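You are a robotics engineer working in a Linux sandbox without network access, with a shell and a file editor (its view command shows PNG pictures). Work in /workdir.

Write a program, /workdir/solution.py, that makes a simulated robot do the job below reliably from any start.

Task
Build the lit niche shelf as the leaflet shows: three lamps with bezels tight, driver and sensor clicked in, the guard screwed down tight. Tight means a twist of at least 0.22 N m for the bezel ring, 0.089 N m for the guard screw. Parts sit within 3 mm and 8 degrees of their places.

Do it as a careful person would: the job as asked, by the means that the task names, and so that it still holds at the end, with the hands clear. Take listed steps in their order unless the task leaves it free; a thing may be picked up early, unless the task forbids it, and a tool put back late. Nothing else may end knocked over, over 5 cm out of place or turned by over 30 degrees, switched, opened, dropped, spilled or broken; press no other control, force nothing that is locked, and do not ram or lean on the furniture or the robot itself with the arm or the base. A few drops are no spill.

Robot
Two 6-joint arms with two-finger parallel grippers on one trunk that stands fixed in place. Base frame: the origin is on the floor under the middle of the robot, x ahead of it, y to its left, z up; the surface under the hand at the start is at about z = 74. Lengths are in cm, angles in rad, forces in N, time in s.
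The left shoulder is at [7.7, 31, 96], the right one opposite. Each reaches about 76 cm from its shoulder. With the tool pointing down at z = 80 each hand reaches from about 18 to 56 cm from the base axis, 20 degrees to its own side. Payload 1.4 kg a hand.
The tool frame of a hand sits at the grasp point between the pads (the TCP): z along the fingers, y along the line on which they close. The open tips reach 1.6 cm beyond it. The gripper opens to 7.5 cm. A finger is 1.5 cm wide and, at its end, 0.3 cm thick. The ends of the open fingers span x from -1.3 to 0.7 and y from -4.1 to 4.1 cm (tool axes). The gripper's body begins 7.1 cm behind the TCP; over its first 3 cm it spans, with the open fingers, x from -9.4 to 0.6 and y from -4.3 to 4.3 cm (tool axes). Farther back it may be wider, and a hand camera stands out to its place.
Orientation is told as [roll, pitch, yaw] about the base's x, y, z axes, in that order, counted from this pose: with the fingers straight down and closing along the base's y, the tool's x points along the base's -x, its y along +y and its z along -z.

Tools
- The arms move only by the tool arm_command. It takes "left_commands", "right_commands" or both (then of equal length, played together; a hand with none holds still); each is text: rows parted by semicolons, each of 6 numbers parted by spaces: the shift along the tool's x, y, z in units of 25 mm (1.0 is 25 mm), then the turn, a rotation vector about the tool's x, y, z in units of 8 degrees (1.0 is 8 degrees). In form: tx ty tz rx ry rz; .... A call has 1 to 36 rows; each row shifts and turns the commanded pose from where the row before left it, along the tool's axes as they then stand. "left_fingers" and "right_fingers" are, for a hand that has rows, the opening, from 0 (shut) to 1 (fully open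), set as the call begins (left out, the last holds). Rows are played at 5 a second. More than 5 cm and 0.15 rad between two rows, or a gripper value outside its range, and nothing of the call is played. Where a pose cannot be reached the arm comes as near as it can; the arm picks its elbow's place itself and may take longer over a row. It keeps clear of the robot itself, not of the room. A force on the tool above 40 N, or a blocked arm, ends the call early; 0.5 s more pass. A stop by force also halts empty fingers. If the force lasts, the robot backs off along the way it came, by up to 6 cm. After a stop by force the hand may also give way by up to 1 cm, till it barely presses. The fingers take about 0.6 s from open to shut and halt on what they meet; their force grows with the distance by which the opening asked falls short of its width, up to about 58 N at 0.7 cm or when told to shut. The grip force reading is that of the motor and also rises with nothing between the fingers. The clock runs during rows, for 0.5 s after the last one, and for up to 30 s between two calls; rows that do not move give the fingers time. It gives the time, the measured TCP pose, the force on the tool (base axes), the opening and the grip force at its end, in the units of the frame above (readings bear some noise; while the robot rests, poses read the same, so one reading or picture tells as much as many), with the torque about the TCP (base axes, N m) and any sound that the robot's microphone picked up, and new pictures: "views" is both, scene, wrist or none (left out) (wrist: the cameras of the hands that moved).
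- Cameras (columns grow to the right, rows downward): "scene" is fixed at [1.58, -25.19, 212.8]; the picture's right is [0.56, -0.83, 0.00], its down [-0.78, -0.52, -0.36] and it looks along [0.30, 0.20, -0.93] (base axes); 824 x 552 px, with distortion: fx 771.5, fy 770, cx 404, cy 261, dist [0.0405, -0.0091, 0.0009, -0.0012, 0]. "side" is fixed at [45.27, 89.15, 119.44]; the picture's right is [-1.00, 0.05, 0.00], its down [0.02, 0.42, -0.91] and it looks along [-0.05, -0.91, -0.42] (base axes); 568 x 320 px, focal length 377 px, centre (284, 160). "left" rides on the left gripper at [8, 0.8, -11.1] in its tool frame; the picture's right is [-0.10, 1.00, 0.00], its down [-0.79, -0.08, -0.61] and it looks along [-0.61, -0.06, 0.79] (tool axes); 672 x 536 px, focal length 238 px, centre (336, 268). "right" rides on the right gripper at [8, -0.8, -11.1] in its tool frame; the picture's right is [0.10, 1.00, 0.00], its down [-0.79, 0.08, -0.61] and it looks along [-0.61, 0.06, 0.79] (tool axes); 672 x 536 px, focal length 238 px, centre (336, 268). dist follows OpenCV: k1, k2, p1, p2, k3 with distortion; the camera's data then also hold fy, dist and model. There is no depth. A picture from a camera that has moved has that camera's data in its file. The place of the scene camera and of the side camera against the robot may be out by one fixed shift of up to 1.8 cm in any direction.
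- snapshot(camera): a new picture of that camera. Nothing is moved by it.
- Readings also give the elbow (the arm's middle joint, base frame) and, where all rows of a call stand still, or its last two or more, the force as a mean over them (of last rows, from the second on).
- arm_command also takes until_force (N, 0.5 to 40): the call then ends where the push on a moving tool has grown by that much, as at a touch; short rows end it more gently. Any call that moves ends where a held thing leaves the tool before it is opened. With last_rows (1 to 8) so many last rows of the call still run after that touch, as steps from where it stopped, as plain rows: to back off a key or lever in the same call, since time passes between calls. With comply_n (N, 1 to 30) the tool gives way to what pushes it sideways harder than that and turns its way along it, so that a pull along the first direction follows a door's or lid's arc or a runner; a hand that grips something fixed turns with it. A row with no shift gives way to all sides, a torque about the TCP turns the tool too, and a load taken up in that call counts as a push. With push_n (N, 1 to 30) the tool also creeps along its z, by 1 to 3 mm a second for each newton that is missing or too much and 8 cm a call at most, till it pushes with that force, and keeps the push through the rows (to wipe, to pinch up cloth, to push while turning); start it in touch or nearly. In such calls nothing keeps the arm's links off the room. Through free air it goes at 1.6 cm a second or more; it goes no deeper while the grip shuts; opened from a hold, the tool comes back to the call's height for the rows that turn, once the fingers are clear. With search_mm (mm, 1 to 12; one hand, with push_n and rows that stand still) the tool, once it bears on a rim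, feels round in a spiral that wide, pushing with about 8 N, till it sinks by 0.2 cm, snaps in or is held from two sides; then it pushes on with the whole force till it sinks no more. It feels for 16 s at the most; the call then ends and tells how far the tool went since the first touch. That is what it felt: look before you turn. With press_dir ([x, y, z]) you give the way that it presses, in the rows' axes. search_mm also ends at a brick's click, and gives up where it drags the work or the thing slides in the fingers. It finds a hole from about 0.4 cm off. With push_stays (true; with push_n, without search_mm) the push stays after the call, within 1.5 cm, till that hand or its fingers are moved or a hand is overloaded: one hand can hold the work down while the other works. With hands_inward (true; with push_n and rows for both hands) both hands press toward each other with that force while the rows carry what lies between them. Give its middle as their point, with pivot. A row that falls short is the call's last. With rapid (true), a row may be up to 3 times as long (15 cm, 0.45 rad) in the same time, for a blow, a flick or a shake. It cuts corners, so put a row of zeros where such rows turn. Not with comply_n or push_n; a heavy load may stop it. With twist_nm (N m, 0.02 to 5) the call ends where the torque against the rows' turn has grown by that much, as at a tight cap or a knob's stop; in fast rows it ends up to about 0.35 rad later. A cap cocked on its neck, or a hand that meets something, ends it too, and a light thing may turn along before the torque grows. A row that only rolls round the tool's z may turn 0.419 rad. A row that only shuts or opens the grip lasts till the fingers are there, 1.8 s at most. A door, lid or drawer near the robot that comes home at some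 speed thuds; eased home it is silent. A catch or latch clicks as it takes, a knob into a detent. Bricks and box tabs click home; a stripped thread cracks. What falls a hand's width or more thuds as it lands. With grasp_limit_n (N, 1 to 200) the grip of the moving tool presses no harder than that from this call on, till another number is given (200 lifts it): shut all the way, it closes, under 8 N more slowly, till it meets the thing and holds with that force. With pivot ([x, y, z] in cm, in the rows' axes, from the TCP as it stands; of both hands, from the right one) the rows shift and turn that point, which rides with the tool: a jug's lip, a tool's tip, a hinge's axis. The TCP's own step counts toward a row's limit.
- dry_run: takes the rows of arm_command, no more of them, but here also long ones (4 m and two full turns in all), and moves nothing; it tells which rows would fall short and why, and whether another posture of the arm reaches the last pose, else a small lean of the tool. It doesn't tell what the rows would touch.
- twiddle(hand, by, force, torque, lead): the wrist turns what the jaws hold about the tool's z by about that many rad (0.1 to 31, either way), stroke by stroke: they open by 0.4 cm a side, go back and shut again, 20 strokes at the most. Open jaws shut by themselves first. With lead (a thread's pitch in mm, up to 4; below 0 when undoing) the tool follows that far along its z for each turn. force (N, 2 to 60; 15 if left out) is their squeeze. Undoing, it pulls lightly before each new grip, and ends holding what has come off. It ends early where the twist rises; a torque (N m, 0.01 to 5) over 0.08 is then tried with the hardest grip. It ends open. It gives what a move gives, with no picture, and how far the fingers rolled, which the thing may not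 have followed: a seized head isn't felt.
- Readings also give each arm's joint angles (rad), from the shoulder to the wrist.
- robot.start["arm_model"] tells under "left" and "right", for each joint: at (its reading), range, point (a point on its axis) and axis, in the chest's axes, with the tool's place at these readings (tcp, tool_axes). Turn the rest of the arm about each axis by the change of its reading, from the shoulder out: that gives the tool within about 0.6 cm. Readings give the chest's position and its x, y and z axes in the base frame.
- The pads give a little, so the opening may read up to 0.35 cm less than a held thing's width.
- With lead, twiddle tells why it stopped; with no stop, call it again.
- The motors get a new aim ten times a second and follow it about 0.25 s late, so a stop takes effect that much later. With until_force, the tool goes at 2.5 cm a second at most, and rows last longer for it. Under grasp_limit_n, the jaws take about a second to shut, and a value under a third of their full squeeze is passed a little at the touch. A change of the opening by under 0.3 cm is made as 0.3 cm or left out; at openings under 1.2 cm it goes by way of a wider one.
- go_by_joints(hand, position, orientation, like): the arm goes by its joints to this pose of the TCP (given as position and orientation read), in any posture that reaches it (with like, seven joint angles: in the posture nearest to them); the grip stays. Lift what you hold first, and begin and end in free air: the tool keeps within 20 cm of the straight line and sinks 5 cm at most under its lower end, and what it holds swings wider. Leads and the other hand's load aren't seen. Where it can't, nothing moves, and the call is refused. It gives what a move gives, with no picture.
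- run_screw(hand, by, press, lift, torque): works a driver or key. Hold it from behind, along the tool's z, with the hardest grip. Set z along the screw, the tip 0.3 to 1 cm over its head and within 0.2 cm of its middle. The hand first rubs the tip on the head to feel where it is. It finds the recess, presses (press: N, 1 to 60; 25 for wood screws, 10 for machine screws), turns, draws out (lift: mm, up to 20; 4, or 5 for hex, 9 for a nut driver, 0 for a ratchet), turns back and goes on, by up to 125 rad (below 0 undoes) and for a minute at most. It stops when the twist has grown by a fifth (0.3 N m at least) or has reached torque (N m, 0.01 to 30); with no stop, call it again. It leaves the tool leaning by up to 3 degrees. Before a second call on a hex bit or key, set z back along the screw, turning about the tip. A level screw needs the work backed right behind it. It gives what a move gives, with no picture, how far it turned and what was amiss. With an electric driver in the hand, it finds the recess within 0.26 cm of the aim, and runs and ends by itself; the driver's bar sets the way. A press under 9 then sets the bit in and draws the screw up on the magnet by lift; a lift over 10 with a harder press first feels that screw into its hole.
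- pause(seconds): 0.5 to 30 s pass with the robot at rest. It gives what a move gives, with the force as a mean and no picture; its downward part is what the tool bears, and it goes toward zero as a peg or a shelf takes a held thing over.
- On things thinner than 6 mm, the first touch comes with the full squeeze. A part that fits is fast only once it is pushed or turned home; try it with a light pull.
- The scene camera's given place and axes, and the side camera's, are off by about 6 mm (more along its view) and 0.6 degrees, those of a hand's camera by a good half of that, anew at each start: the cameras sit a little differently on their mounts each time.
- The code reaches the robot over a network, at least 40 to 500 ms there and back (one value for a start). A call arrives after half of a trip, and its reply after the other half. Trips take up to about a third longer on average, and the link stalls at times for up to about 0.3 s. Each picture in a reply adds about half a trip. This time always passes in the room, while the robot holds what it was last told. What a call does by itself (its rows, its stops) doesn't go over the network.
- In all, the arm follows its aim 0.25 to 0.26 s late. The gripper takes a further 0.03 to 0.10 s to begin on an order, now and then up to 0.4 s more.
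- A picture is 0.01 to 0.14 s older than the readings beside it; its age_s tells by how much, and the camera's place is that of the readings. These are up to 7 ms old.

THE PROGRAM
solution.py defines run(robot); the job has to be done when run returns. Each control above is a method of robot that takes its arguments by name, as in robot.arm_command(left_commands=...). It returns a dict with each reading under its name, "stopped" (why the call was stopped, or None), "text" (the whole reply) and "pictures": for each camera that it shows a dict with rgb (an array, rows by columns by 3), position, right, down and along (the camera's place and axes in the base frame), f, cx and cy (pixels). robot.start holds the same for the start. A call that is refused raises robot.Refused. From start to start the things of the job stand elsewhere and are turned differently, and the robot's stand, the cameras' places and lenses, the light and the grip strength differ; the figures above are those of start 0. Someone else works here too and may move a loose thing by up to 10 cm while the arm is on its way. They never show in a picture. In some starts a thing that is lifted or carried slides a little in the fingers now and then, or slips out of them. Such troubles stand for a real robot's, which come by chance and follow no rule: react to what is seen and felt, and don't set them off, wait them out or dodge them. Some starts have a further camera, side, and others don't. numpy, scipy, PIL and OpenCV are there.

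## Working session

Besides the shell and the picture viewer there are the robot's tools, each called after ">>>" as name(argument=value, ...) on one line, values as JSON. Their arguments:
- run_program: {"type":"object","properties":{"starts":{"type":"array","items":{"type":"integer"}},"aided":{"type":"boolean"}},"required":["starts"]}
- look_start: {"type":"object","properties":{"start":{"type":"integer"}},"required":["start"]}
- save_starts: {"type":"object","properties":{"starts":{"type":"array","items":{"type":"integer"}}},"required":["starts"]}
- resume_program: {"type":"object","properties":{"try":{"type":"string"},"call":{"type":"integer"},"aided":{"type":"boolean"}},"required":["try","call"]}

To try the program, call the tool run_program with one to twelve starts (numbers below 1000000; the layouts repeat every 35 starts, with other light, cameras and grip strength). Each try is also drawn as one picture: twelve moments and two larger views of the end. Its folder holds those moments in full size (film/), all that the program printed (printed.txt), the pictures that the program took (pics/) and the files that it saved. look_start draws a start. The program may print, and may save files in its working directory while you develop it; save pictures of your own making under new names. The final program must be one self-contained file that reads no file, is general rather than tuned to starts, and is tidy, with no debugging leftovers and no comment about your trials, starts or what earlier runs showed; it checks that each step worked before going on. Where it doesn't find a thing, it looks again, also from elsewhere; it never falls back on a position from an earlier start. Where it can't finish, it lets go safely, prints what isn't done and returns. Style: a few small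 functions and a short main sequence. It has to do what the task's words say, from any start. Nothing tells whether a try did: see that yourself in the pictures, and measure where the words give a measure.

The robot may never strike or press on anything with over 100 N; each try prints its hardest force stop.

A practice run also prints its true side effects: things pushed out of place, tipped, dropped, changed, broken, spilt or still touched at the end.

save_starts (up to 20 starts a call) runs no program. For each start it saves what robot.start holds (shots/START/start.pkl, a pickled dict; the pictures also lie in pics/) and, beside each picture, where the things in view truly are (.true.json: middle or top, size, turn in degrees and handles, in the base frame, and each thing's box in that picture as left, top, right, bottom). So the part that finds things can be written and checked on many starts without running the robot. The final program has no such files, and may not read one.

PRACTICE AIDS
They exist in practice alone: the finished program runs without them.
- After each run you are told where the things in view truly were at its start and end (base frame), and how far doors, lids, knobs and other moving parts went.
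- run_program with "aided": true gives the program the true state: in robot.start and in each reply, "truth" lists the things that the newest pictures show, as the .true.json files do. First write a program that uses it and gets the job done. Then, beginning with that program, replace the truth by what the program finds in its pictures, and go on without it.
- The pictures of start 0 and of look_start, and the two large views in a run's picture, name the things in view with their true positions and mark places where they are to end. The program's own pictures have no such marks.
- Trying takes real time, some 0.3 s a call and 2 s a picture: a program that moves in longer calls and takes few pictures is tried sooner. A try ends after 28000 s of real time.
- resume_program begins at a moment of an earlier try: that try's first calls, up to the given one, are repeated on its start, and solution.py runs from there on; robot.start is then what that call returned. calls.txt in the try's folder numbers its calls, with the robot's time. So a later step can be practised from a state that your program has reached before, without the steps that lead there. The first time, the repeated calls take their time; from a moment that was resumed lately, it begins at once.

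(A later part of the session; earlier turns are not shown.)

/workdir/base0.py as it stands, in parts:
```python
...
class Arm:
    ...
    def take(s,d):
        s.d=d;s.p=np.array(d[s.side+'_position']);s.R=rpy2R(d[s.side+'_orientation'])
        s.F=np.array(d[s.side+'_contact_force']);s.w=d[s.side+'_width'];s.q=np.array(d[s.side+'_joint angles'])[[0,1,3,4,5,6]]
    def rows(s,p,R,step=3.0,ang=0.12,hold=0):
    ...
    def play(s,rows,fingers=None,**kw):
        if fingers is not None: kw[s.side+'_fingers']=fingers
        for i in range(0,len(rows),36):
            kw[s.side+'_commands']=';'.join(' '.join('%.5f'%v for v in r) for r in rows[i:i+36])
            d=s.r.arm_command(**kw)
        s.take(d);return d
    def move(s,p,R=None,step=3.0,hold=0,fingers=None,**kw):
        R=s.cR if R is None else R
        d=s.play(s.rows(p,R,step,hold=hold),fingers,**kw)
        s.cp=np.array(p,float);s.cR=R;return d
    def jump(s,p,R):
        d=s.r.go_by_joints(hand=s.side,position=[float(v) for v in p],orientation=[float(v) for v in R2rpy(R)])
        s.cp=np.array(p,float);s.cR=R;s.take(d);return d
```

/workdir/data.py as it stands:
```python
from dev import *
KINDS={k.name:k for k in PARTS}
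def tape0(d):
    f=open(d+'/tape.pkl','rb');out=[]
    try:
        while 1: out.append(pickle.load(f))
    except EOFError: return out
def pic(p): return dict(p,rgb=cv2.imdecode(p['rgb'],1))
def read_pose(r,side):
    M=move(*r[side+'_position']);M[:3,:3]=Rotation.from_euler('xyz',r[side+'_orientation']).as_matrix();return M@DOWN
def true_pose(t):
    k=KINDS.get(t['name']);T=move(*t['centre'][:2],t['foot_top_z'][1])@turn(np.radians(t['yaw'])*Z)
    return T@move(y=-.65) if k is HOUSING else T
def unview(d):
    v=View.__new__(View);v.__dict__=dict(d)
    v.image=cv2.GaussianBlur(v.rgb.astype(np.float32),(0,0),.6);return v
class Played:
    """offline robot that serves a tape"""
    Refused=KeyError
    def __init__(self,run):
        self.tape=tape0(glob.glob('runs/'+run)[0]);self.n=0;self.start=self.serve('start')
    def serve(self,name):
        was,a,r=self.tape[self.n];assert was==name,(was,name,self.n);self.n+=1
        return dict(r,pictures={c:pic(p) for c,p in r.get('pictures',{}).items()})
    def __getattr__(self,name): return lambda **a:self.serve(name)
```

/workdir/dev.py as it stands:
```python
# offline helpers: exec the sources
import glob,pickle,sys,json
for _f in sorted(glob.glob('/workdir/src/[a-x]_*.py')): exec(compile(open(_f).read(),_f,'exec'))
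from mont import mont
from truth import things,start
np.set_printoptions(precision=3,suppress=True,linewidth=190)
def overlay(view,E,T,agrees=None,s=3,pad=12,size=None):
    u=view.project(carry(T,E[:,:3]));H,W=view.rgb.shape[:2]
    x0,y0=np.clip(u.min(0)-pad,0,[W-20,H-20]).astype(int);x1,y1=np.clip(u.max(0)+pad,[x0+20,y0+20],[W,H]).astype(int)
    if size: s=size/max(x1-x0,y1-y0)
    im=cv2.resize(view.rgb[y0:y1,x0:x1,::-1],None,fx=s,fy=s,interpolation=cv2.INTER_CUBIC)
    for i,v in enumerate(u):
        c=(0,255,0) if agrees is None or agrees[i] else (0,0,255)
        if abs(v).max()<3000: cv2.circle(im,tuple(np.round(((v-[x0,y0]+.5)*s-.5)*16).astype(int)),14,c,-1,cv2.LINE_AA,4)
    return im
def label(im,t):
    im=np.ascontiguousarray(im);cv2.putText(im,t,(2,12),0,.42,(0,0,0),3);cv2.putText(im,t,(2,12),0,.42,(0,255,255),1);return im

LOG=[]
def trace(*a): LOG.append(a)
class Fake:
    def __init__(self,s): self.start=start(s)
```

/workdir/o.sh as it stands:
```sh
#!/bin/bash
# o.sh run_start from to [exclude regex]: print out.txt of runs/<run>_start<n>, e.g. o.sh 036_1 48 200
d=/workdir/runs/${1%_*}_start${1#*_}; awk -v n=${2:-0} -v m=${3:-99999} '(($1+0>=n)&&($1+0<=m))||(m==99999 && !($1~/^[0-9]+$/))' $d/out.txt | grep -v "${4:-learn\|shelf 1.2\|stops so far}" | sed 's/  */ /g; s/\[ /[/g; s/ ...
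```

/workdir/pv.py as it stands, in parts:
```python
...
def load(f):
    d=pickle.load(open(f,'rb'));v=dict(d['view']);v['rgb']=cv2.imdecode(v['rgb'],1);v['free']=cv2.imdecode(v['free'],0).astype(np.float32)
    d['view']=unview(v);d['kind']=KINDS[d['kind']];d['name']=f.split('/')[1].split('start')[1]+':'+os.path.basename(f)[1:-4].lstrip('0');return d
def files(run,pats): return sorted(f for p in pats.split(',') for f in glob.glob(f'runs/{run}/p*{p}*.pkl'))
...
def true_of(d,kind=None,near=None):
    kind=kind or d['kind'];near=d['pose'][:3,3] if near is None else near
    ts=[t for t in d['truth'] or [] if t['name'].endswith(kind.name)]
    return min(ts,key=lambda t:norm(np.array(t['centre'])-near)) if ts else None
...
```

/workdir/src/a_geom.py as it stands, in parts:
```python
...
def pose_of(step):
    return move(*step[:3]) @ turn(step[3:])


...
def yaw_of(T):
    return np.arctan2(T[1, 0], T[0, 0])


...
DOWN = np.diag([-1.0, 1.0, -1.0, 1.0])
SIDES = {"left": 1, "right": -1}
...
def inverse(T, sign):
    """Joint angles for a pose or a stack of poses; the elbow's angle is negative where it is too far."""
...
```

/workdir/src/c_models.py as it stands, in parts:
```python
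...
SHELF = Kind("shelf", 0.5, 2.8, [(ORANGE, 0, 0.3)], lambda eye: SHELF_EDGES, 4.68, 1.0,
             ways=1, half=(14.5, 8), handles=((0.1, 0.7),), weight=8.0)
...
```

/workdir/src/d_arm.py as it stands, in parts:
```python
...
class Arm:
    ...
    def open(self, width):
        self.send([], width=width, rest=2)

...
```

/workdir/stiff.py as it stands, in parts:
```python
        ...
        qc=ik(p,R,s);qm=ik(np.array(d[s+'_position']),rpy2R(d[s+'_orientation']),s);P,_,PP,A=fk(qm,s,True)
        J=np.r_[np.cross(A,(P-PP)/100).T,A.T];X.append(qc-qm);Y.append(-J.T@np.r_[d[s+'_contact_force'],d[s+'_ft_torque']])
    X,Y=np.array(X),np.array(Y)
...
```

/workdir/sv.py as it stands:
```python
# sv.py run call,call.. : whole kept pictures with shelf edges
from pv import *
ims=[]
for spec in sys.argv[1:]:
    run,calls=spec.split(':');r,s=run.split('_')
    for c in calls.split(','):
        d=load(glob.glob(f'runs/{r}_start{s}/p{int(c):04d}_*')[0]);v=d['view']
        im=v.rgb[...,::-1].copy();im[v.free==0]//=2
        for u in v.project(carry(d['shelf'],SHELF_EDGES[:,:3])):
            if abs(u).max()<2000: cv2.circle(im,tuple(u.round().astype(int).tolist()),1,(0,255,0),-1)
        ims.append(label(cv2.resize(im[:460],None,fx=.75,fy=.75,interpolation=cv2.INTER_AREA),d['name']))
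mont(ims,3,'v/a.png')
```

```bash
cd /workdir && cat > t60.py <<'E'
from data import *
import sys
T=tape0('runs/040_start'+sys.argv[1]);side=sys.argv[2];sg=SIDES[side]
# commanded pose tracked from the rows
cmd=None
np.set_printoptions(precision=0,suppress=True,linewidth=200)
for n,(name,a,r) in enumerate(T):
    if name=='start': cmd=read_pose(r,side);continue
    if name=='go_by_joints' and a['hand']==side:
        M=move(*a['position']);M[:3,:3]=Rotation.from_euler('xyz',a['orientation']).as_matrix();cmd=M@DOWN
    k=0
    if name=='arm_command' and side+'_commands' in a:
        for row in a[side+'_commands'].split(';'):
            cmd=cmd@pose_of(np.array(row.split(),float)*np.repeat([2.5,np.radians(8)],3));k+=1
        if r['stopped']: cmd=read_pose(r,side)
    if int(sys.argv[3])<=n<=int(sys.argv[4]):
        q=inverse(read_pose(r,side),sg);aim=inverse(cmd,sg)
        print(n,k,a.get(side+'_fingers'),'q',q*1000,'q-aim',(q-aim)*1000,'F',np.array(r[side+'_contact_force']),r[side+'_ft_torque'][2],r[side+'_width'])
E
python3 t60.py 8 left 171 205
```

```text
171 18 None q [ 428.  602. 1849.  687. 1570. 1824.] q-aim [  0.   1. -11.   9.  -0.  -3.] F [-1.  1.  2.] -0.03 1.82
172 4 0.0 q [ 427.  602. 1852.  689. 1567. 1827.] q-aim [-1.  0. -8. 11. -2. -0.] F [-1.  0.  0.] 0.0 0.79
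173 2 0.0 q [ 427.  602. 1852.  689. 1567. 1827.] q-aim [-1.  0. -8. 11. -2. -0.] F [-1.  1.  1.] -0.01 0.77
174 11 None q [ 471.  755. 1579.  804. 1564.  593.] q-aim [ -3. -13.  -1.   9. -10.  20.] F [-6.  4.  4.] 0.17 0.78
175 2 0.23466666666666666 q [ 473.  757. 1574.  807. 1560.  578.] q-aim [-1. -3. -2.  3. -9.  5.] F [ 1. -0.  0.] 0.03 1.78
176 11 None q [ 432.  603. 1855.  675. 1556. 1823.] q-aim [  4.   1.  -5.  -3. -14.  -4.] F [-2.  1.  1.] -0.04 1.78
177 4 0.0 q [ 427.  601. 1856.  678. 1554. 1826.] q-aim [ -0.  -0.  -3.  -1. -16.  -1.] F [ 0. -1.  1.] 0.0 0.8
178 2 0.0 q [ 428.  603. 1853.  681. 1553. 1824.] q-aim [  0.   2.  -6.   2. -16.  -3.] F [-1.  0.  1.] 0.0 0.79
179 11 None q [ 469.  757. 1579.  814. 1554.  581.] q-aim [ -1.  -9.  -5.  21. -20.  12.] F [-2.  1.  3.] 0.09 0.79
180 2 0.23466666666666666 q [ 470.  756. 1576.  809. 1557.  569.] q-aim [ -1.  -1.  -3.   7. -12.  -1.] F [-6.  2.  1.] 0.03 1.79
181 11 None q [ 419.  605. 1849.  684. 1559. 1815.] q-aim [ -5.   6. -13.   7. -11.  -8.] F [-4.  1.  2.] -0.04 1.79
182 4 0.0 q [ 421.  602. 1854.  684. 1559. 1817.] q-aim [ -3.   2.  -8.   6. -11.  -6.] F [ 0. -1.  1.] 0.03 0.78
183 2 0.0 q [ 421.  602. 1854.  683. 1559. 1819.] q-aim [ -3.   2.  -8.   6. -11.  -5.] F [-0. -1.  1.] -0.03 0.77
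184 11 None q [ 468.  755. 1580.  803. 1560.  597.] q-aim [ -4.  -8.  -9.  12. -14.  26.] F [-2.  1.  6.] 0.18 0.78
185 2 0.23466666666666666 q [ 467.  753. 1581.  798. 1557.  572.] q-aim [ -4.  -1.  -4.  -1. -13.   2.] F [-1.  1.  2.] 0.02 1.78
186 1 None q [ 467.  753. 1581.  798. 1557.  572.] q-aim [ -4.  -1.  -4.  -1. -13.   2.] F [-0. -0.  2.] 0.07 1.78
187 11 None q [ 420.  599. 1856.  675. 1566. 1818.] q-aim [-3. -3. -4. -3. -3. -5.] F [ 5. -1.  2.] -0.02 1.78
188 4 0.0 q [ 419.  602. 1853.  687. 1564. 1817.] q-aim [-3. -0. -8.  9. -5. -5.] F [-0. -0.  3.] -0.02 0.79
189 2 0.0 q [ 419.  602. 1853.  687. 1564. 1817.] q-aim [-4. -0. -8.  9. -5. -5.] F [-1.  1.  2.] 0.0 0.78
190 11 None q [ 466.  755. 1578.  795. 1562.  583.] q-aim [ -4. -11.  -8.   3. -12.  13.] F [-1.  1.  2.] 0.06 0.78
191 2 0.23466666666666666 q [ 467.  755. 1576.  797. 1559.  572.] q-aim [-4. -2. -5. -4. -9.  2.] F [ 0. -0.  1.] 0.0 1.78
192 11 None q [ 423.  606. 1848.  682. 1553. 1815.] q-aim [ -0.   5. -16.   5. -16.  -9.] F [ 4. -2.  2.] -0.1 1.78
193 4 0.0 q [ 420.  602. 1855.  677. 1555. 1818.] q-aim [ -4.   1.  -9.   0. -13.  -5.] F [-0. -0.  2.] 0.0 0.79
194 2 0.0 q [ 421.  602. 1855.  677. 1555. 1817.] q-aim [ -3.   1.  -9.   0. -13.  -7.] F [-0.  1.  2.] 0.0 0.78
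195 11 None q [ 465.  757. 1578.  803. 1553.  573.] q-aim [ -2.  -7. -13.  13. -20.   6.] F [-3.  1.  3.] 0.07 0.78
196 2 0.23466666666666666 q [ 465.  755. 1578.  799. 1556.  573.] q-aim [ -3.   0.  -9.   1. -12.   6.] F [-1.  1.  2.] 0.05 1.78
197 11 None q [ 417.  602. 1856.  682. 1561. 1815.] q-aim [ -4.   4. -13.   7.  -8.  -6.] F [-4.  2.  2.] -0.05 1.78
198 4 0.0 q [ 417.  599. 1858.  679. 1562. 1813.] q-aim [ -4.   1. -11.   4.  -7.  -7.] F [1. 0. 1.] 0.0 0.78
199 2 0.0 q [ 417.  601. 1855.  683. 1563. 1813.] q-aim [ -3.   3. -13.   8.  -5.  -7.] F [-1.  2.  2.] -0.02 0.78
200 11 None q [ 464.  752. 1582.  787. 1560.  577.] q-aim [ -5. -12.  -8.  -4. -13.   9.] F [ 1. -0.  4.] 0.06 0.78
201 2 0.23466666666666666 q [ 463.  756. 1574.  795. 1554.  571.] q-aim [ -6.   1. -12.  -4. -14.   2.] F [ 1. -0.  2.] 0.02 1.77
202 1 None q [ 462.  756. 1574.  795. 1554.  570.] q-aim [ -7.   1. -12.  -4. -14.   2.] F [ 1. -0.  2.] -0.01 1.77
203 11 None q [ 411.  602. 1850.  686. 1577. 1807.] q-aim [-11.   3. -16.  15.   7. -14.] F [0. 1. 2.] -0.02 1.78
204 4 0.0 q [ 412.  598. 1859.  684. 1573. 1810.] q-aim [-10.  -2.  -8.  12.   4. -11.] F [1. 2. 3.] -0.01 0.76
205 2 0.0 q [ 412.  601. 1854.  690. 1572. 1810.] q-aim [-11.   1. -13.  18.   3. -12.] F [1. 1. 3.] -0.03 0.74
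```

```bash
cd /workdir && ./o.sh 040_16 296 440 'learn\|stops so far\|rehearse\|settle' 140 | head -70; tail -30 runs/040_start16/calls.txt | head -3
```

```text
 297 stroke 14.3 0.74 42.7 [4.3 -8.3 1.5] -0.02
 298 ! 723.9 left ['stopped in row 12 (left hand): the held thing left the tool; the commanded pose is now the measured one']
 298 end 1.4 0.0 0.0 [-8.4 -2.5 1.7] 0.0 lag 0
 301 stroke 15.7 0.0 0.2 [4.5 -9.5 3.] -0.01
 301 TROUBLE the fingers did not get the guard screw
 307 scene shelf 0.14028776978417265
 307 scene shelf 0.7482014388489209
 309 shelf 1.2 409 0.89
 311 shelf 1.2 380 0.85
 313 shelf 1.2 421 0.88
 317 shelf 1.2 442 0.82
 319 shelf 1.2 441 0.88
 321 shelf 1.2 414 0.84
 321 ## fasten FAILED the fingers did not get the guard screw
 321 ===== screw1 at 782
 326 examine guard screw right [49.1 -35.5 74.5] 0.14 [-2.4 -1.2 1.2] tilt 0.0
 332 examine guard screw left [35.9 41.9 74.5] 0.05 [2.9 0.2 0.5] tilt 80.0
 334 examine guard screw left [29.3 48.5 74.5] 0.14 [-1.1 1.2 0.7] tilt 80.0
 336 examine guard screw left [29.3 40.1 74.5] 0.21 [-0.5 -1. 0.7] tilt 80.0
 340 examine guard screw right [47.4 -24.8 74.5] 0.08 [2.4 1.7 0.7] tilt 80.0
 344 examine guard screw left [35.9 32.7 74.5] 0.05 [-2.3 -2.2 0.7] tilt 80.0
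 346 examine guard screw left [33.4 39.6 74.5] 0.1 [2. -2.1 0.7] tilt 80.0
 371 examine guard screw right [49.5 -35. 74.5] 0.44 [0.5 0.1 0.7] tilt 80.0
 371 plan guard screw [49.3 -35.3 75.4] tilt 80.0 right direct 5.5 best 5.5 take 3.3 hand tilt 50.0 None
 373 track guard screw 0.48 [-0.1 0.1 0.1] tilt 80.0
 375 track guard screw 0.1 [0.7 -1.2 -1.3] tilt 80.0
 375 TROUBLE the guard screw is not where it was
 381 scene shelf 0.7553956834532374
 386 examine guard screw right [50. -34.7 75.2] 0.45 [-0. -0.1 0.1] tilt 80.0
 386 plan guard screw [49.2 -35. 75.5] tilt 80.0 right direct 11.1 best 8.3 take 0.0 hand tilt 2.0 (array([42. , -9.1, 74.5]), np.float64(80
 388 track guard screw 0.5 [-0. -0. -0.] tilt 80.0
 390 track guard screw 0.41 [0. 0. 0.] tilt 80.0
 394 lowered [-0.2 -0.5 3.1 0.3 -0.1 0.]
 396 shut 0.78 42.3
 409 examine guard screw right [42.7 -9.4 74.3] 0.43 [0.2 -0.3 0.1] tilt 80.0
 409 plan guard screw [42.2 -9.3 74.6] tilt 80.0 left direct 4.3 best 4.3 take 2.3 hand tilt 44.0 None
 413 track guard screw 0.44 [0. -0. 0.] tilt 80.0
 415 track guard screw 0.47 [-0.2 -0.3 0.1] tilt 80.0
 419 lowered [-0.7 1.3 -0. -0. 0.2 -0.]
 421 shut 0.78 41.9
 424 load 0.72 [0.7 -0. 0.6]
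 424 shelf 1.2 297 0.87
 427 load 0.86 [-0.1 -0. -0.]
 427 shelf 1.2 278 0.83
 429 load 0.82 [0. 0. 0.]
 429 shelf 1.2 277 0.84
 429 off seat [6.4 -3.5 5.5] [-0.6 -1.1 -0.4]
 432 load 0.83 [-0. 0. -0.]
 432 shelf 1.2 290 0.85
 434 load 0.85 [-0.1 -0. -0.1]
 434 shelf 1.2 308 0.9
 434 off seat [-0.6 0.1 2.5] [-0. -0. -0.]
 438 shelf 1.2 305 0.93
 438 track guard screw 0.69 [0. -0. -0.] tilt 0.0
 438 check guard screw [0.3 -0.4 0.] -0.035229866652031205 [0. -0. 0.]
 438 ## screw1 OK 280
 438 ===== fasten at 1062
 440 shelf 1.2 366 0.83
 440 centre [490.8 73.4 784.9] -39.7
590 1389.0 s arm_command
591 1390.2 s arm_command
592 1393.2 s arm_command
```

```bash
cd /workdir && python3 - <<'E'
from pv import *
for f in files('040_start16','centre_screw,examine_screw')[8:22]:
    d=load(f);t=true_of(d,SHELF,np.zeros(3)) or {}
    print(d['name'],d['shelf'][:2,3].round(1),np.degrees(yaw_of(d['shelf'])).round(),[ (x['name'],x['centre'],x['yaw']) for x in d['truth'] or [] if 'shelf' in x['name']])
E
sed -n '295,310p' runs/040_start16/calls.txt; rm -f v/a.png; python3 -c "
from PIL import Image
im=Image.open('/workdir/runs/040_start16/film.png');print(im.size);im.resize((im.width*2//3,im.height*2//3)).save('/workdir/v/a.png')"
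```

```text
16:257_centre_screw [32.3  6. ] -90.0 [('niche shelf', [32.7, 6.0, 75.4], -90.0)]
16:273_centre_screw [32.4  6. ] -91.0 [('niche shelf', [32.7, 6.0, 75.4], -90.0)]
16:289_centre_screw [32.3  5.9] -91.0 [('niche shelf', [32.8, 6.0, 75.4], -90.0)]
16:326_examine_screw [43.  6.] -40.0 [('niche shelf', [43.2, 6.1, 75.4], -40.0)]
16:330_examine_screw [43.  6.] -40.0 [('niche shelf', [43.2, 6.1, 75.4], -40.0)]
16:332_examine_screw [43.  6.] -40.0 [('niche shelf', [43.2, 6.1, 75.4], -40.0)]
16:334_examine_screw [43.  6.] -40.0 [('niche shelf', [43.2, 6.1, 75.4], -40.0)]
16:336_examine_screw [43.  6.] -40.0 [('niche shelf', [43.2, 6.1, 75.4], -40.0)]
16:340_examine_screw [43.  6.] -40.0 [('niche shelf', [43.2, 6.1, 75.4], -40.0)]
16:344_examine_screw [43.  6.] -40.0 [('niche shelf', [43.2, 6.1, 75.4], -40.0)]
16:346_examine_screw [43.  6.] -40.0 [('niche shelf', [43.2, 6.1, 75.4], -40.0)]
16:369_examine_screw [43.  6.] -40.0 [('niche shelf', [43.2, 6.1, 75.4], -40.0)]
16:371_examine_screw [43.  6.] -40.0 [('niche shelf', [43.2, 6.1, 75.4], -40.0)]
16:384_examine_screw [43.  6.] -40.0 [('niche shelf', [43.2, 6.1, 75.4], -40.0)]
295 716.9 s arm_command
296 719.1 s arm_command
297 720.2 s arm_command
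298 723.9 s arm_command
299 725.0 s arm_command
300 728.3 s arm_command
301 730.7 s arm_command
302 732.0 s arm_command
303 733.6 s arm_command
304 734.6 s go_by_joints
305 739.5 s arm_command
306 740.5 s go_by_joints
307 740.7 s snapshot
308 748.6 s arm_command
309 749.6 s arm_command
310 752.6 s arm_command
(1280, 1000)
```

View /workdir/v/a.png

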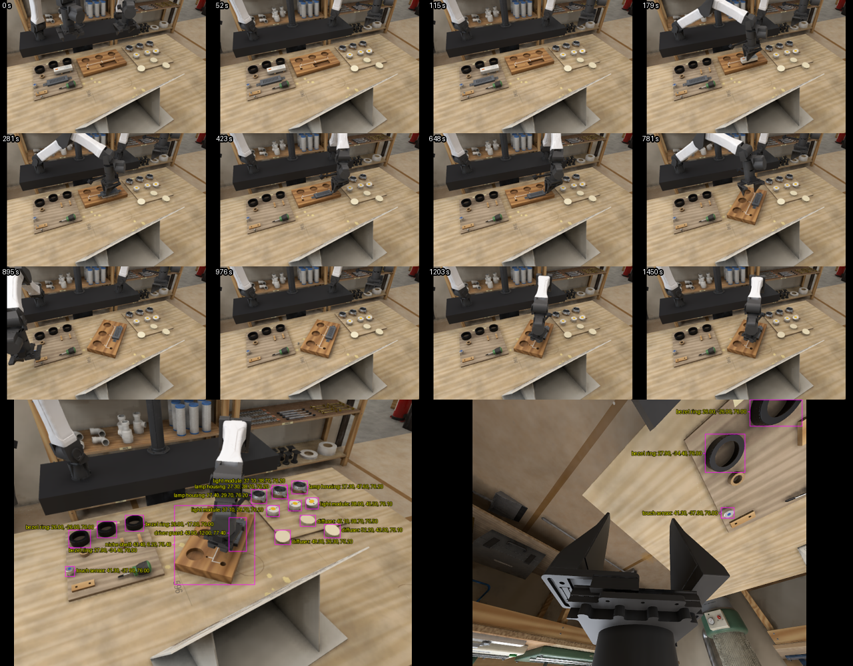

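```bash
cd /workdir && ./o.sh 040_13 112 240 'learn\|stops so far\|rehearse\|settle\|shelf' 150 | head -60; rm -f v/a.png; python3 pv.py '040_start13' 'hover_screw,high_screw' 8 180 45
```

```text
 112 load False 0.89 140 [0.3 -0. -0.6 0. 0. -0.]
 112 off seat [-0.8 0.2 -0.4] [-0.2 -0.2 0.4]
 116 track driver guard 0.92 [-0.1 -0.1 0.] tilt 0.0
 116 check driver guard [-0.6 -0.7 0.] 0.2681343752007592 [-0. 0.2 0.3]
 116 ## guard0 OK 77
 116 ===== screw0 at 332
 123 examine guard screw right [42.2 -40.1 73.6] 0.59 [-0.5 0.6 1.2] tilt 0.0
 123 plan guard screw [41.8 -39.6 75.7] tilt 0.0 right direct 2.5 best 2.5 take 1.1 hand tilt 30.0 None
 125 track guard screw 0.71 [0.3 0.1 0.] tilt 0.0
 127 track guard screw 0.65 [-0.4 -0. 0.] tilt 0.0
 131 lowered [1.9 -2.4 12.7 -1.9 -0.1 0.5]
 132 TROUBLE the fingers met something beside the guard screw
 143 examine guard screw right [41.8 -39.4 73.8] 0.61 [0. -0.2 0.9] tilt 0.0
 143 plan guard screw [41.8 -39.6 75.5] tilt 0.0 right direct 2.5 best 2.5 take 1.1 hand tilt 30.0 None
 145 track guard screw 0.73 [-0.1 -0. -0.] tilt 0.0
 147 track guard screw 0.71 [0.4 0. 0.] tilt 0.0
 151 lowered [-0.2 -1. 7.7 -0. -0.3 -0.1]
 152 TROUBLE the fingers met something beside the guard screw
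 161 examine guard screw left [35.3 46.3 74.5] 0.22 [-1.4 -0.7 1.] tilt 80.0
 167 examine guard screw right [39.9 -34.2 74.5] 0.37 [-0.7 0.7 2.] tilt 0.0
 167 plan guard screw [39.1 -33.5 77.4] tilt 0.0 right direct 2.5 best 2.5 take 1.1 hand tilt 30.0 None
 169 track guard screw 0.5 [0.3 -0.1 -0.] tilt 0.0
 171 track guard screw 0.26 [0.2 -0.1 -0.] tilt 0.0
 175 lowered [-0.6 -0.4 0.4 0.1 0. -0.]
 176 shut 0.0 45.1
 176 TROUBLE the fingers did not get the guard screw
 182 ## screw0 FAILED the fingers did not get the guard screw
 182 ===== screw1 at 498
 187 examine guard screw right [39.4 -33.6 76.4] 0.45 [0. 0.1 -0.6] tilt 0.0
 187 plan guard screw [39.4 -33.5 76.7] tilt 0.0 right direct 2.7 best 2.7 take 0.7 hand tilt 24.0 None
 189 track guard screw 0.32 [0.2 0. 0.] tilt 0.0
 191 track guard screw 0.18 [0.1 0.2 -0.1] tilt 0.0
 191 TROUBLE the guard screw is not where it was
 202 examine guard screw left [35.3 46.3 74.5] 0.25 [2.3 2.6 1.2] tilt 0.0
 206 examine guard screw left [35.6 27.3 74.5] 0.18 [-3.3 0.3 0.9] tilt 0.0
 208 examine guard screw left [39.2 52.2 73.6] 0.1 [2.9 -2.8 0.9] tilt 80.0
 214 examine guard screw right [27.5 -30.4 74.5] 0.37 [3.1 3.2 -0.4] tilt 80.0
 214 plan guard screw [30.8 -28. 74.3] tilt 80.0 left direct inf best inf take inf hand tilt 148.0 None
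 218 examine guard screw left [42.2 51.9 73.6] 0.18 [-0. -2.3 0.7] tilt 80.0
 222 examine guard screw left [30.2 4.1 76.4] 0.1 [-1.3 0.9 0.6] tilt 80.0
 228 examine guard screw right [39.6 -33.5 75.8] 0.38 [0.2 0.1 0.2] tilt 80.0
 228 plan guard screw [39.2 -34.1 76.1] tilt 80.0 right direct 6.4 best 6.4 take 4.7 hand tilt 51.0 None
 230 track guard screw 0.35 [-0. 0.1 0.3] tilt 80.0
 232 track guard screw 0.37 [0.3 -0.2 0.2] tilt 80.0
 236 lowered [4.6 5.9 7. 1.2 -1.5 1.]
 237 shut 0.0 14.6
 237 TROUBLE the fingers did not get the guard screw
```

View /workdir/v/a.png

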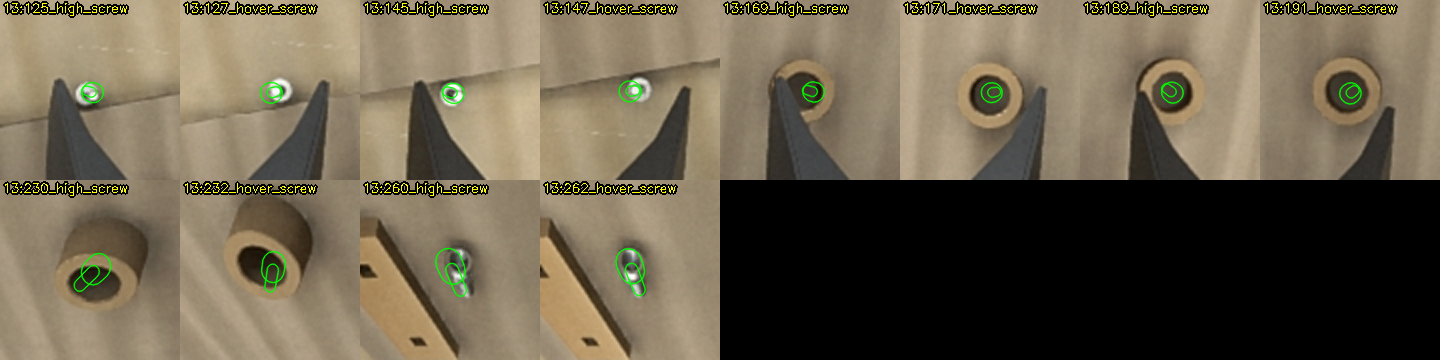

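```bash
cd /workdir && ./o.sh 040_13 117 152 'learn\|stops so far\|shelf' 150 | head -60; rm -f v/a.png; python3 sv.py 040_13:121,123,125,127,145,147
```

```text
 123 settle guard screw [0.6 4.6 4.6 8.] [41.8 -39.6 75.7]
 123 settle guard screw [3.2 34.6 234.5 10.2] [41.8 -39.6 75.7]
 123 examine guard screw right [42.2 -40.1 73.6] 0.59 [-0.5 0.6 1.2] tilt 0.0
 123 plan guard screw [41.8 -39.6 75.7] tilt 0.0 right direct 2.5 best 2.5 take 1.1 hand tilt 30.0 None
 125 track guard screw 0.71 [0.3 0.1 0.] tilt 0.0
 125 settle guard screw [4.6 4.6 4.6 8.] [42.1 -39.5 75.8]
 127 track guard screw 0.65 [-0.4 -0. 0.] tilt 0.0
 127 settle guard screw [34.3 86.9 317.5 13.9] [41.8 -39.4 74.7]
 129 rehearse [2.5 -0.1 3.2 0.2 -0.6 -0.]
 130 rehearse [1.8 -1.1 3.1 -0.2 -0.4 0.3]
 131 lowered [1.9 -2.4 12.7 -1.9 -0.1 0.5]
 132 TROUBLE the fingers met something beside the guard screw
 143 settle guard screw [0.6 4.6 4.6 8.] [41.7 -39.6 75.7]
 143 settle guard screw [5.5 47.1 260.8 9.5] [41.8 -39.6 75.5]
 143 examine guard screw right [41.8 -39.4 73.8] 0.61 [0. -0.2 0.9] tilt 0.0
 143 plan guard screw [41.8 -39.6 75.5] tilt 0.0 right direct 2.5 best 2.5 take 1.1 hand tilt 30.0 None
 145 track guard screw 0.73 [-0.1 -0. -0.] tilt 0.0
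 145 settle guard screw [0.6 0.6 4.6 8.] [41.7 -39.6 75.7]
 147 track guard screw 0.71 [0.4 0. 0.] tilt 0.0
 147 settle guard screw [33.4 93.5 321.2 18.3] [41.9 -39.6 74.7]
 149 rehearse [0.6 -0.4 1.7 -0.1 -0.2 0.1]
 150 rehearse [-0.7 -0.2 0.9 0.1 -0.2 -0.2]
 151 lowered [-0.2 -1. 7.7 -0. -0.3 -0.1]
 152 TROUBLE the fingers met something beside the guard screw
```

View /workdir/v/a.png

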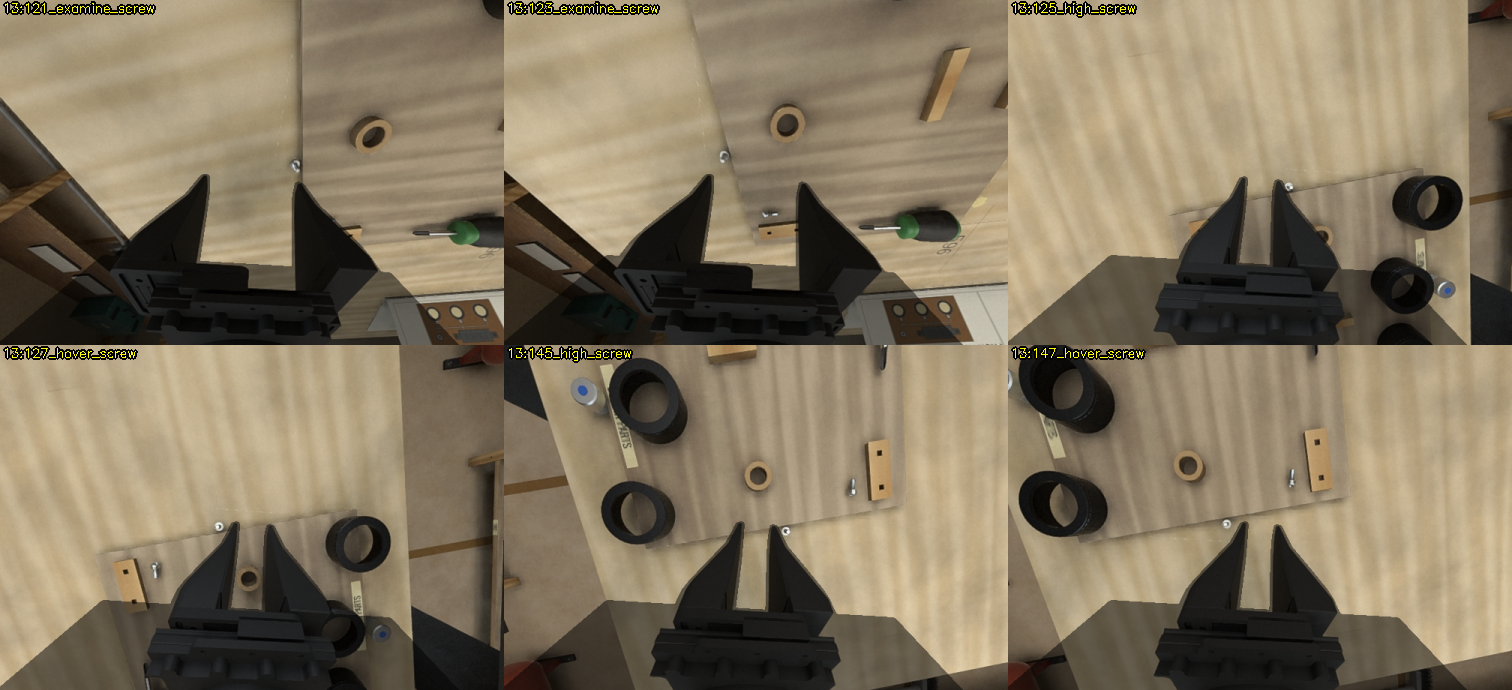

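```bash
cd /workdir && ./o.sh 040_20 135 313 'learn\|stops so far\|shelf\|rehearse\|examine guard screw.* 0\.[012][0-9]* \[' 130 | head -64; rm -f v/a.png; python3 pv.py '040_start20' 'hover_screw,high_screw' 8 180 45
```

```text
 136 load False 0.88 140 [0.2 -0. -0.4 -0.1 -0. 0.]
 137 off seat [-0.4 1.7 -0.6] [0. 0. -0.1]
 138 load False 0.87 138 [0.2 -0. -0.2 -0. -0.1 0.]
 138 off seat [-0.5 1. -0.2] [0.2 -0.2 0.]
 142 track driver guard 0.9 [-0. 0.1 -0.1] tilt 0.0
 142 check driver guard [-0.4 0.6 0.] -0.6268097260536365 [-0.2 -0.1 -0.2]
 142 ## guard0 OK 63
 142 ===== screw0 at 371
 149 settle guard screw [4.6 0.6 4.6 8.] [41.3 31.2 75.4]
 149 settle guard screw [1002.8 936.6 943.7 924.3] [39.9 31.3 76.3]
 149 examine guard screw left [40.5 31.6 74.5] 0.3 [-0.9 0.4 1.6] tilt 80.0
 155 settle guard screw [4.6 4.6 4.6 8.] [41. -34.6 74.5]
 155 settle guard screw [2.6 12.3 168.4 9.1] [41. -34.7 74.6]
 155 examine guard screw right [40.7 -34.6 74.5] 0.51 [-0.6 0.1 -0.1] tilt 80.0
 155 plan guard screw [41. -34.7 74.6] tilt 80.0 right direct inf best 11.4 take 1.6 hand tilt 15.0 (array([39.1, -37.5, 74.5]), n
 157 track guard screw 0.48 [-0.1 0.2 -0.] tilt 80.0
 157 settle guard screw [4.6 4.6 4.6 8.] [41. -34.4 74.5]
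 159 track guard screw 0.51 [0.1 -0.1 0.] tilt 80.0
 159 settle guard screw [7.5 12.7 158.8 9.7] [41. -34.5 74.6]
 162 lowered [1.8 -0.2 6.4 0.2 -0.3 0.1]
 163 shut 0.0 10.6
 163 TROUBLE the fingers did not get the guard screw
 174 settle guard screw [4.6 4.6 4.6 8.] [41.1 -34.5 74.5]
 174 settle guard screw [5. 15.3 174.2 8.1] [41. -34.6 74.5]
 174 examine guard screw right [40.1 -34.4 74.4] 0.49 [0. -0.1 -0.1] tilt 80.0
 174 plan guard screw [41. -34.6 74.5] tilt 80.0 right direct inf best 17.9 take 8.6 hand tilt 30.0 (array([45.2, 4.4, 74.5]), np.
 176 track guard screw 0.54 [-0.2 -0. 0.] tilt 80.0
 176 settle guard screw [4.6 4.6 4.6 8.] [40.8 -34.5 74.5]
 178 track guard screw 0.57 [-0. -0. -0.] tilt 80.0
 178 settle guard screw [5.3 32.6 237.8 8.4] [40.8 -34.5 74.4]
 182 lowered [2. -0.7 10.3 -0.1 -0.7 0.1]
 182 TROUBLE the fingers met something beside the guard screw
 199 settle guard screw [4.6 0.6 4.6 8.] [44.4 -28.6 76.6]
 199 settle guard screw [50. 5. 66.6 8.4] [44.3 -28.7 76.9]
 199 examine guard screw right [44.3 -29.3 74.5] 0.32 [0. 0.5 1.5] tilt 0.0
 223 settle guard screw [4.6 4.6 4.6 8.] [41. -34.6 74.5]
 223 settle guard screw [7. 25.9 205.6 10.2] [41. -34.6 74.4]
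 223 examine guard screw right [39.9 -34.3 74.3] 0.57 [0.3 -0.1 0.] tilt 80.0
 223 plan guard screw [41. -34.6 74.4] tilt 80.0 right direct inf best 19.5 take 9.8 hand tilt 15.0 (array([39.1, -37.5, 74.5]), n
 225 track guard screw 0.42 [-0. 0.1 0.] tilt 80.0
 225 settle guard screw [4.6 4.6 4.6 8.] [41. -34.5 74.5]
 227 track guard screw 0.49 [-0. -0.2 -0.1] tilt 80.0
 227 settle guard screw [5.6 9.2 134.7 8.3] [40.9 -34.7 74.7]
 231 lowered [0.2 -0.4 5.3 -0.1 -0.2 -0.1]
 232 shut 0.0 20.6
 232 TROUBLE the fingers did not get the guard screw
 238 ## screw0 FAILED the fingers did not get the guard screw
 238 ===== screw1 at 592
 243 settle guard screw [4.6 0.6 4.6 8.] [40.5 31.8 76.6]
 243 settle guard screw [1190.9 1186.7 1325.4 1189.] [39.6 32.1 76.4]
 249 settle guard screw [4.6 0.6 4.6 8.] [44.3 -28.2 76.7]
 249 settle guard screw [77. 14.8 43.7 4.5] [43.9 -28.5 77.4]
 249 examine guard screw right [44.3 -29. 74.5] 0.39 [-0.4 0.5 2.] tilt 0.0
 249 plan guard screw [43.9 -28.5 77.4] tilt 0.0 right direct 2.8 best 2.8 take 0.7 hand tilt 24.0 None
 251 track guard screw 0.25 [0.4 0.3 -0.1] tilt 0.0
 251 TROUBLE the guard screw is not where it was
 262 settle guard screw [4.6 0.6 4.6 8.] [44.3 -28.5 76.6]
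 262 settle guard screw [29.7 1. 80.9 8.1] [44.3 -28.5 76.7]
 262 examine guard screw right [43.9 -28.5 76.5] 0.45 [0.4 -0. -0.6] tilt 0.0
 262 plan guard screw [44.3 -28.5 76.7] tilt 0.0 right direct 2.8 best 2.8 take 0.7 hand tilt 24.0 None
 264 track guard screw 0.23 [0.4 0.1 -0.] tilt 0.0
 264 TROUBLE the guard screw is not where it was
 297 settle guard screw [4.6 0.6 4.6 8.] [44.3 -28.3 76.6]
 297 settle guard screw [49. 5.7 60.3 9.3] [44.2 -28.4 76.9]
```

View /workdir/v/a.png

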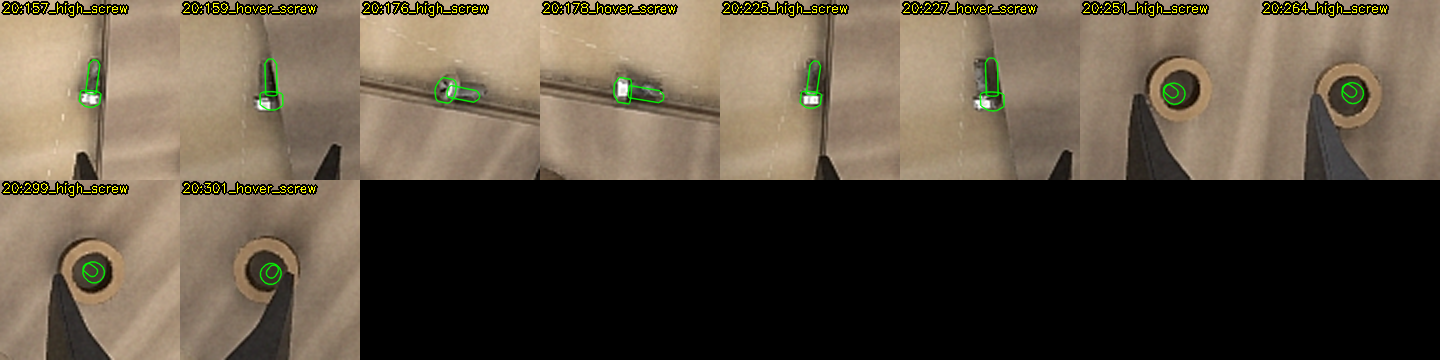

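```bash
cd /workdir && ./o.sh 040_5 48 130 'learn\|stops so far\|shelf\|rehearse' 130 | head -40; rm -f v/a.png; python3 pv.py '040_start5' 'driver' 6 250 110; python3 - <<'E'
from data import *
T=tape0('/workdir/runs/040_start5')
for n,(name,a,r) in enumerate(T):
    for t in r.get('truth') or []:
        if 'driver' in t['name'] and 'guard' not in t['name'] and n in range(50,76): print(n,t)
E
```

```text
 52 examine plug-in driver right [48.8 -25.9 76.5] 0.91 [0.4 -0. 0.1] tilt 0.0
 52 plan plug-in driver [49.2 -25.9 78.2] tilt 0.0 right direct 0.1 best 0.1 take 0.1 hand tilt 0.0 None
 54 track plug-in driver 0.97 [-0. 0.1 0.] tilt 0.0
 57 track plug-in driver 0.96 [0. 0. -0.] tilt 0.0
 58 lowered [1.6 -0. 1.2 0.2 -0.2 -0.2]
 60 shut 3.55 29.7
 62 ! 177.8 right ['stopped in row 10 (right hand): the held thing left the tool; the commanded pose is now the measured one']
 62 TROUBLE the right arm was stopped: stopped in row 10 (right hand): the held thing left the tool; the commanded pose is now the
 71 examine plug-in driver right [46. -20.8 76.5] 0.4 [-0.6 -1.4 1.5] tilt 0.0
 73 examine plug-in driver right [46.5 -24.4 76.5] 0.44 [0.3 0.2 -0.] tilt 0.0
 75 examine plug-in driver right [48.5 -30.6 76.5] 0.45 [-0.1 -0.8 2.1] tilt 0.0
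 77 examine plug-in driver right [44.6 -18.2 76.5] 0.31 [0.2 -0.2 -2.] tilt 0.0
 100 examine plug-in driver right [46.2 -23.9 76.5] 0.48 [0.5 -0.5 0.] tilt 0.0
 102 examine plug-in driver right [48.1 -29.7 76.5] 0.47 [0.3 -1.6 2.1] tilt 0.0
 104 examine plug-in driver right [44.4 -18.1 76.5] 0.3 [0.4 -0.4 -1.9] tilt 0.0
 108 examine plug-in driver left [53.5 32.4 76.5] 0.22 [0.5 -0.5 0.8] tilt 0.0
 112 examine plug-in driver right [80.7 -16.4 75.6] 0.55 [0.2 -2.1 -1.] tilt 0.0
 116 examine plug-in driver left [50.7 26.3 76.5] 0.26 [-0.2 1.1 0.6] tilt 0.0
 118 examine plug-in driver left [76.8 3.8 75.6] 0.36 [-0.6 -2.1 -1.2] tilt 0.0
 122 examine plug-in driver right [50.9 -29.9 76.5] 0.37 [-2.2 -1.7 1.8] tilt 0.0
 124 examine plug-in driver right [79.2 -10.1 75.6] 0.54 [-1.2 1.2 -0.8] tilt 0.0
 126 examine plug-in driver right [81.7 -28.5 75.6] 0.6 [2.6 1.6 -1.6] tilt 0.0
 126 TROUBLE no loose plug-in driver is in sight
50 {'name': 'plug-in driver', 'centre': [49.1, -25.7, 76.6], 'size': [11.0, 3.6, 3.2], 'yaw': -90.0, 'tilt': 0, 'foot_top_z': [75.0, 78.2]}
51 {'name': 'plug-in driver', 'centre': [49.1, -25.7, 76.6], 'size': [11.0, 3.6, 3.2], 'yaw': -90.0, 'tilt': 0, 'foot_top_z': [75.0, 78.2]}
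52 {'name': 'plug-in driver', 'centre': [49.1, -25.7, 76.6], 'size': [11.0, 3.6, 3.2], 'yaw': -90.0, 'tilt': 0, 'foot_top_z': [75.0, 78.2]}
53 {'name': 'plug-in driver', 'centre': [49.1, -25.7, 76.6], 'size': [11.0, 3.6, 3.2], 'yaw': -90.0, 'tilt': 0, 'foot_top_z': [75.0, 78.2]}
54 {'name': 'plug-in driver', 'centre': [49.1, -25.7, 76.6], 'size': [11.0, 3.6, 3.2], 'yaw': -90.0, 'tilt': 0, 'foot_top_z': [75.0, 78.2]}
55 {'name': 'plug-in driver', 'centre': [49.1, -25.7, 76.6], 'size': [11.0, 3.6, 3.2], 'yaw': -90.0, 'tilt': 0, 'foot_top_z': [75.0, 78.2]}
56 {'name': 'plug-in driver', 'centre': [49.1, -25.7, 76.6], 'size': [11.0, 3.6, 3.2], 'yaw': -90.0, 'tilt': 0, 'foot_top_z': [75.0, 78.2]}
57 {'name': 'plug-in driver', 'centre': [49.1, -25.7, 76.6], 'size': [11.0, 3.6, 3.2], 'yaw': -90.0, 'tilt': 0, 'foot_top_z': [75.0, 78.2]}
58 {'name': 'plug-in driver', 'centre': [49.1, -25.7, 76.6], 'size': [11.0, 3.6, 3.2], 'yaw': -90.0, 'tilt': 0, 'foot_top_z': [75.0, 78.2]}
59 {'name': 'plug-in driver', 'centre': [49.2, -25.7, 76.6], 'size': [11.0, 3.6, 3.2], 'yaw': -89.0, 'tilt': 0, 'foot_top_z': [75.0, 78.2]}
60 {'name': 'plug-in driver', 'centre': [49.2, -25.7, 76.6], 'size': [11.0, 3.6, 3.2], 'yaw': -89.0, 'tilt': 0, 'foot_top_z': [75.0, 78.2]}
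61 {'name': 'plug-in driver', 'centre': [48.9, -25.8, 77.7], 'size': [11.0, 3.6, 3.2], 'yaw': -89.0, 'tilt': 1, 'foot_top_z': [76.0, 79.3]}
62 {'name': 'plug-in driver', 'centre': [47.1, -24.1, 76.9], 'size': [11.0, 3.6, 3.2], 'yaw': -73.0, 'tilt': 18, 'foot_top_z': [74.1, 79.7]}
63 {'name': 'plug-in driver', 'centre': [47.1, -24.1, 76.9], 'size': [11.0, 3.6, 3.2], 'yaw': -73.0, 'tilt': 18, 'foot_top_z': [74.1, 79.7]}
64 {'name': 'plug-in driver', 'centre': [47.1, -24.1, 76.9], 'size': [11.0, 3.6, 3.2], 'yaw': -73.0, 'tilt': 18, 'foot_top_z': [74.1, 79.7]}
65 {'name': 'plug-in driver', 'centre': [47.1, -24.1, 76.9], 'size': [11.0, 3.6, 3.2], 'yaw': -73.0, 'tilt': 18, 'foot_top_z': [74.1, 79.7]}
66 {'name': 'plug-in driver', 'centre': [47.1, -24.1, 76.9], 'size': [11.0, 3.6, 3.2], 'yaw': -73.0, 'tilt': 18, 'foot_top_z': [74.1, 79.7]}
67 {'name': 'plug-in driver', 'centre': [47.1, -24.1, 76.9], 'size': [11.0, 3.6, 3.2], 'yaw': -73.0, 'tilt': 18, 'foot_top_z': [74.1, 79.7]}
68 {'name': 'plug-in driver', 'centre': [47.1, -24.1, 76.9], 'size': [11.0, 3.6, 3.2], 'yaw': -73.0, 'tilt': 18, 'foot_top_z': [74.1, 79.7]}
69 {'name': 'plug-in driver', 'centre': [47.1, -24.1, 76.9], 'size': [11.0, 3.6, 3.2], 'yaw': -73.0, 'tilt': 18, 'foot_top_z': [74.1, 79.7]}
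70 {'name': 'plug-in driver', 'centre': [47.1, -24.1, 76.9], 'size': [11.0, 3.6, 3.2], 'yaw': -73.0, 'tilt': 18, 'foot_top_z': [74.1, 79.7]}
71 {'name': 'plug-in driver', 'centre': [47.1, -24.1, 76.9], 'size': [11.0, 3.6, 3.2], 'yaw': -73.0, 'tilt': 18, 'foot_top_z': [74.1, 79.7]}
72 {'name': 'plug-in driver', 'centre': [47.1, -24.1, 76.9], 'size': [11.0, 3.6, 3.2], 'yaw': -73.0, 'tilt': 18, 'foot_top_z': [74.1, 79.7]}
73 {'name': 'plug-in driver', 'centre': [47.1, -24.1, 76.9], 'size': [11.0, 3.6, 3.2], 'yaw': -73.0, 'tilt': 18, 'foot_top_z': [74.1, 79.7]}
74 {'name': 'plug-in driver', 'centre': [47.1, -24.1, 76.9], 'size': [11.0, 3.6, 3.2], 'yaw': -73.0, 'tilt': 18, 'foot_top_z': [74.1, 79.7]}
75 {'name': 'plug-in driver', 'centre': [47.1, -24.1, 76.9], 'size': [11.0, 3.6, 3.2], 'yaw': -73.0, 'tilt': 18, 'foot_top_z': [74.1, 79.7]}
```

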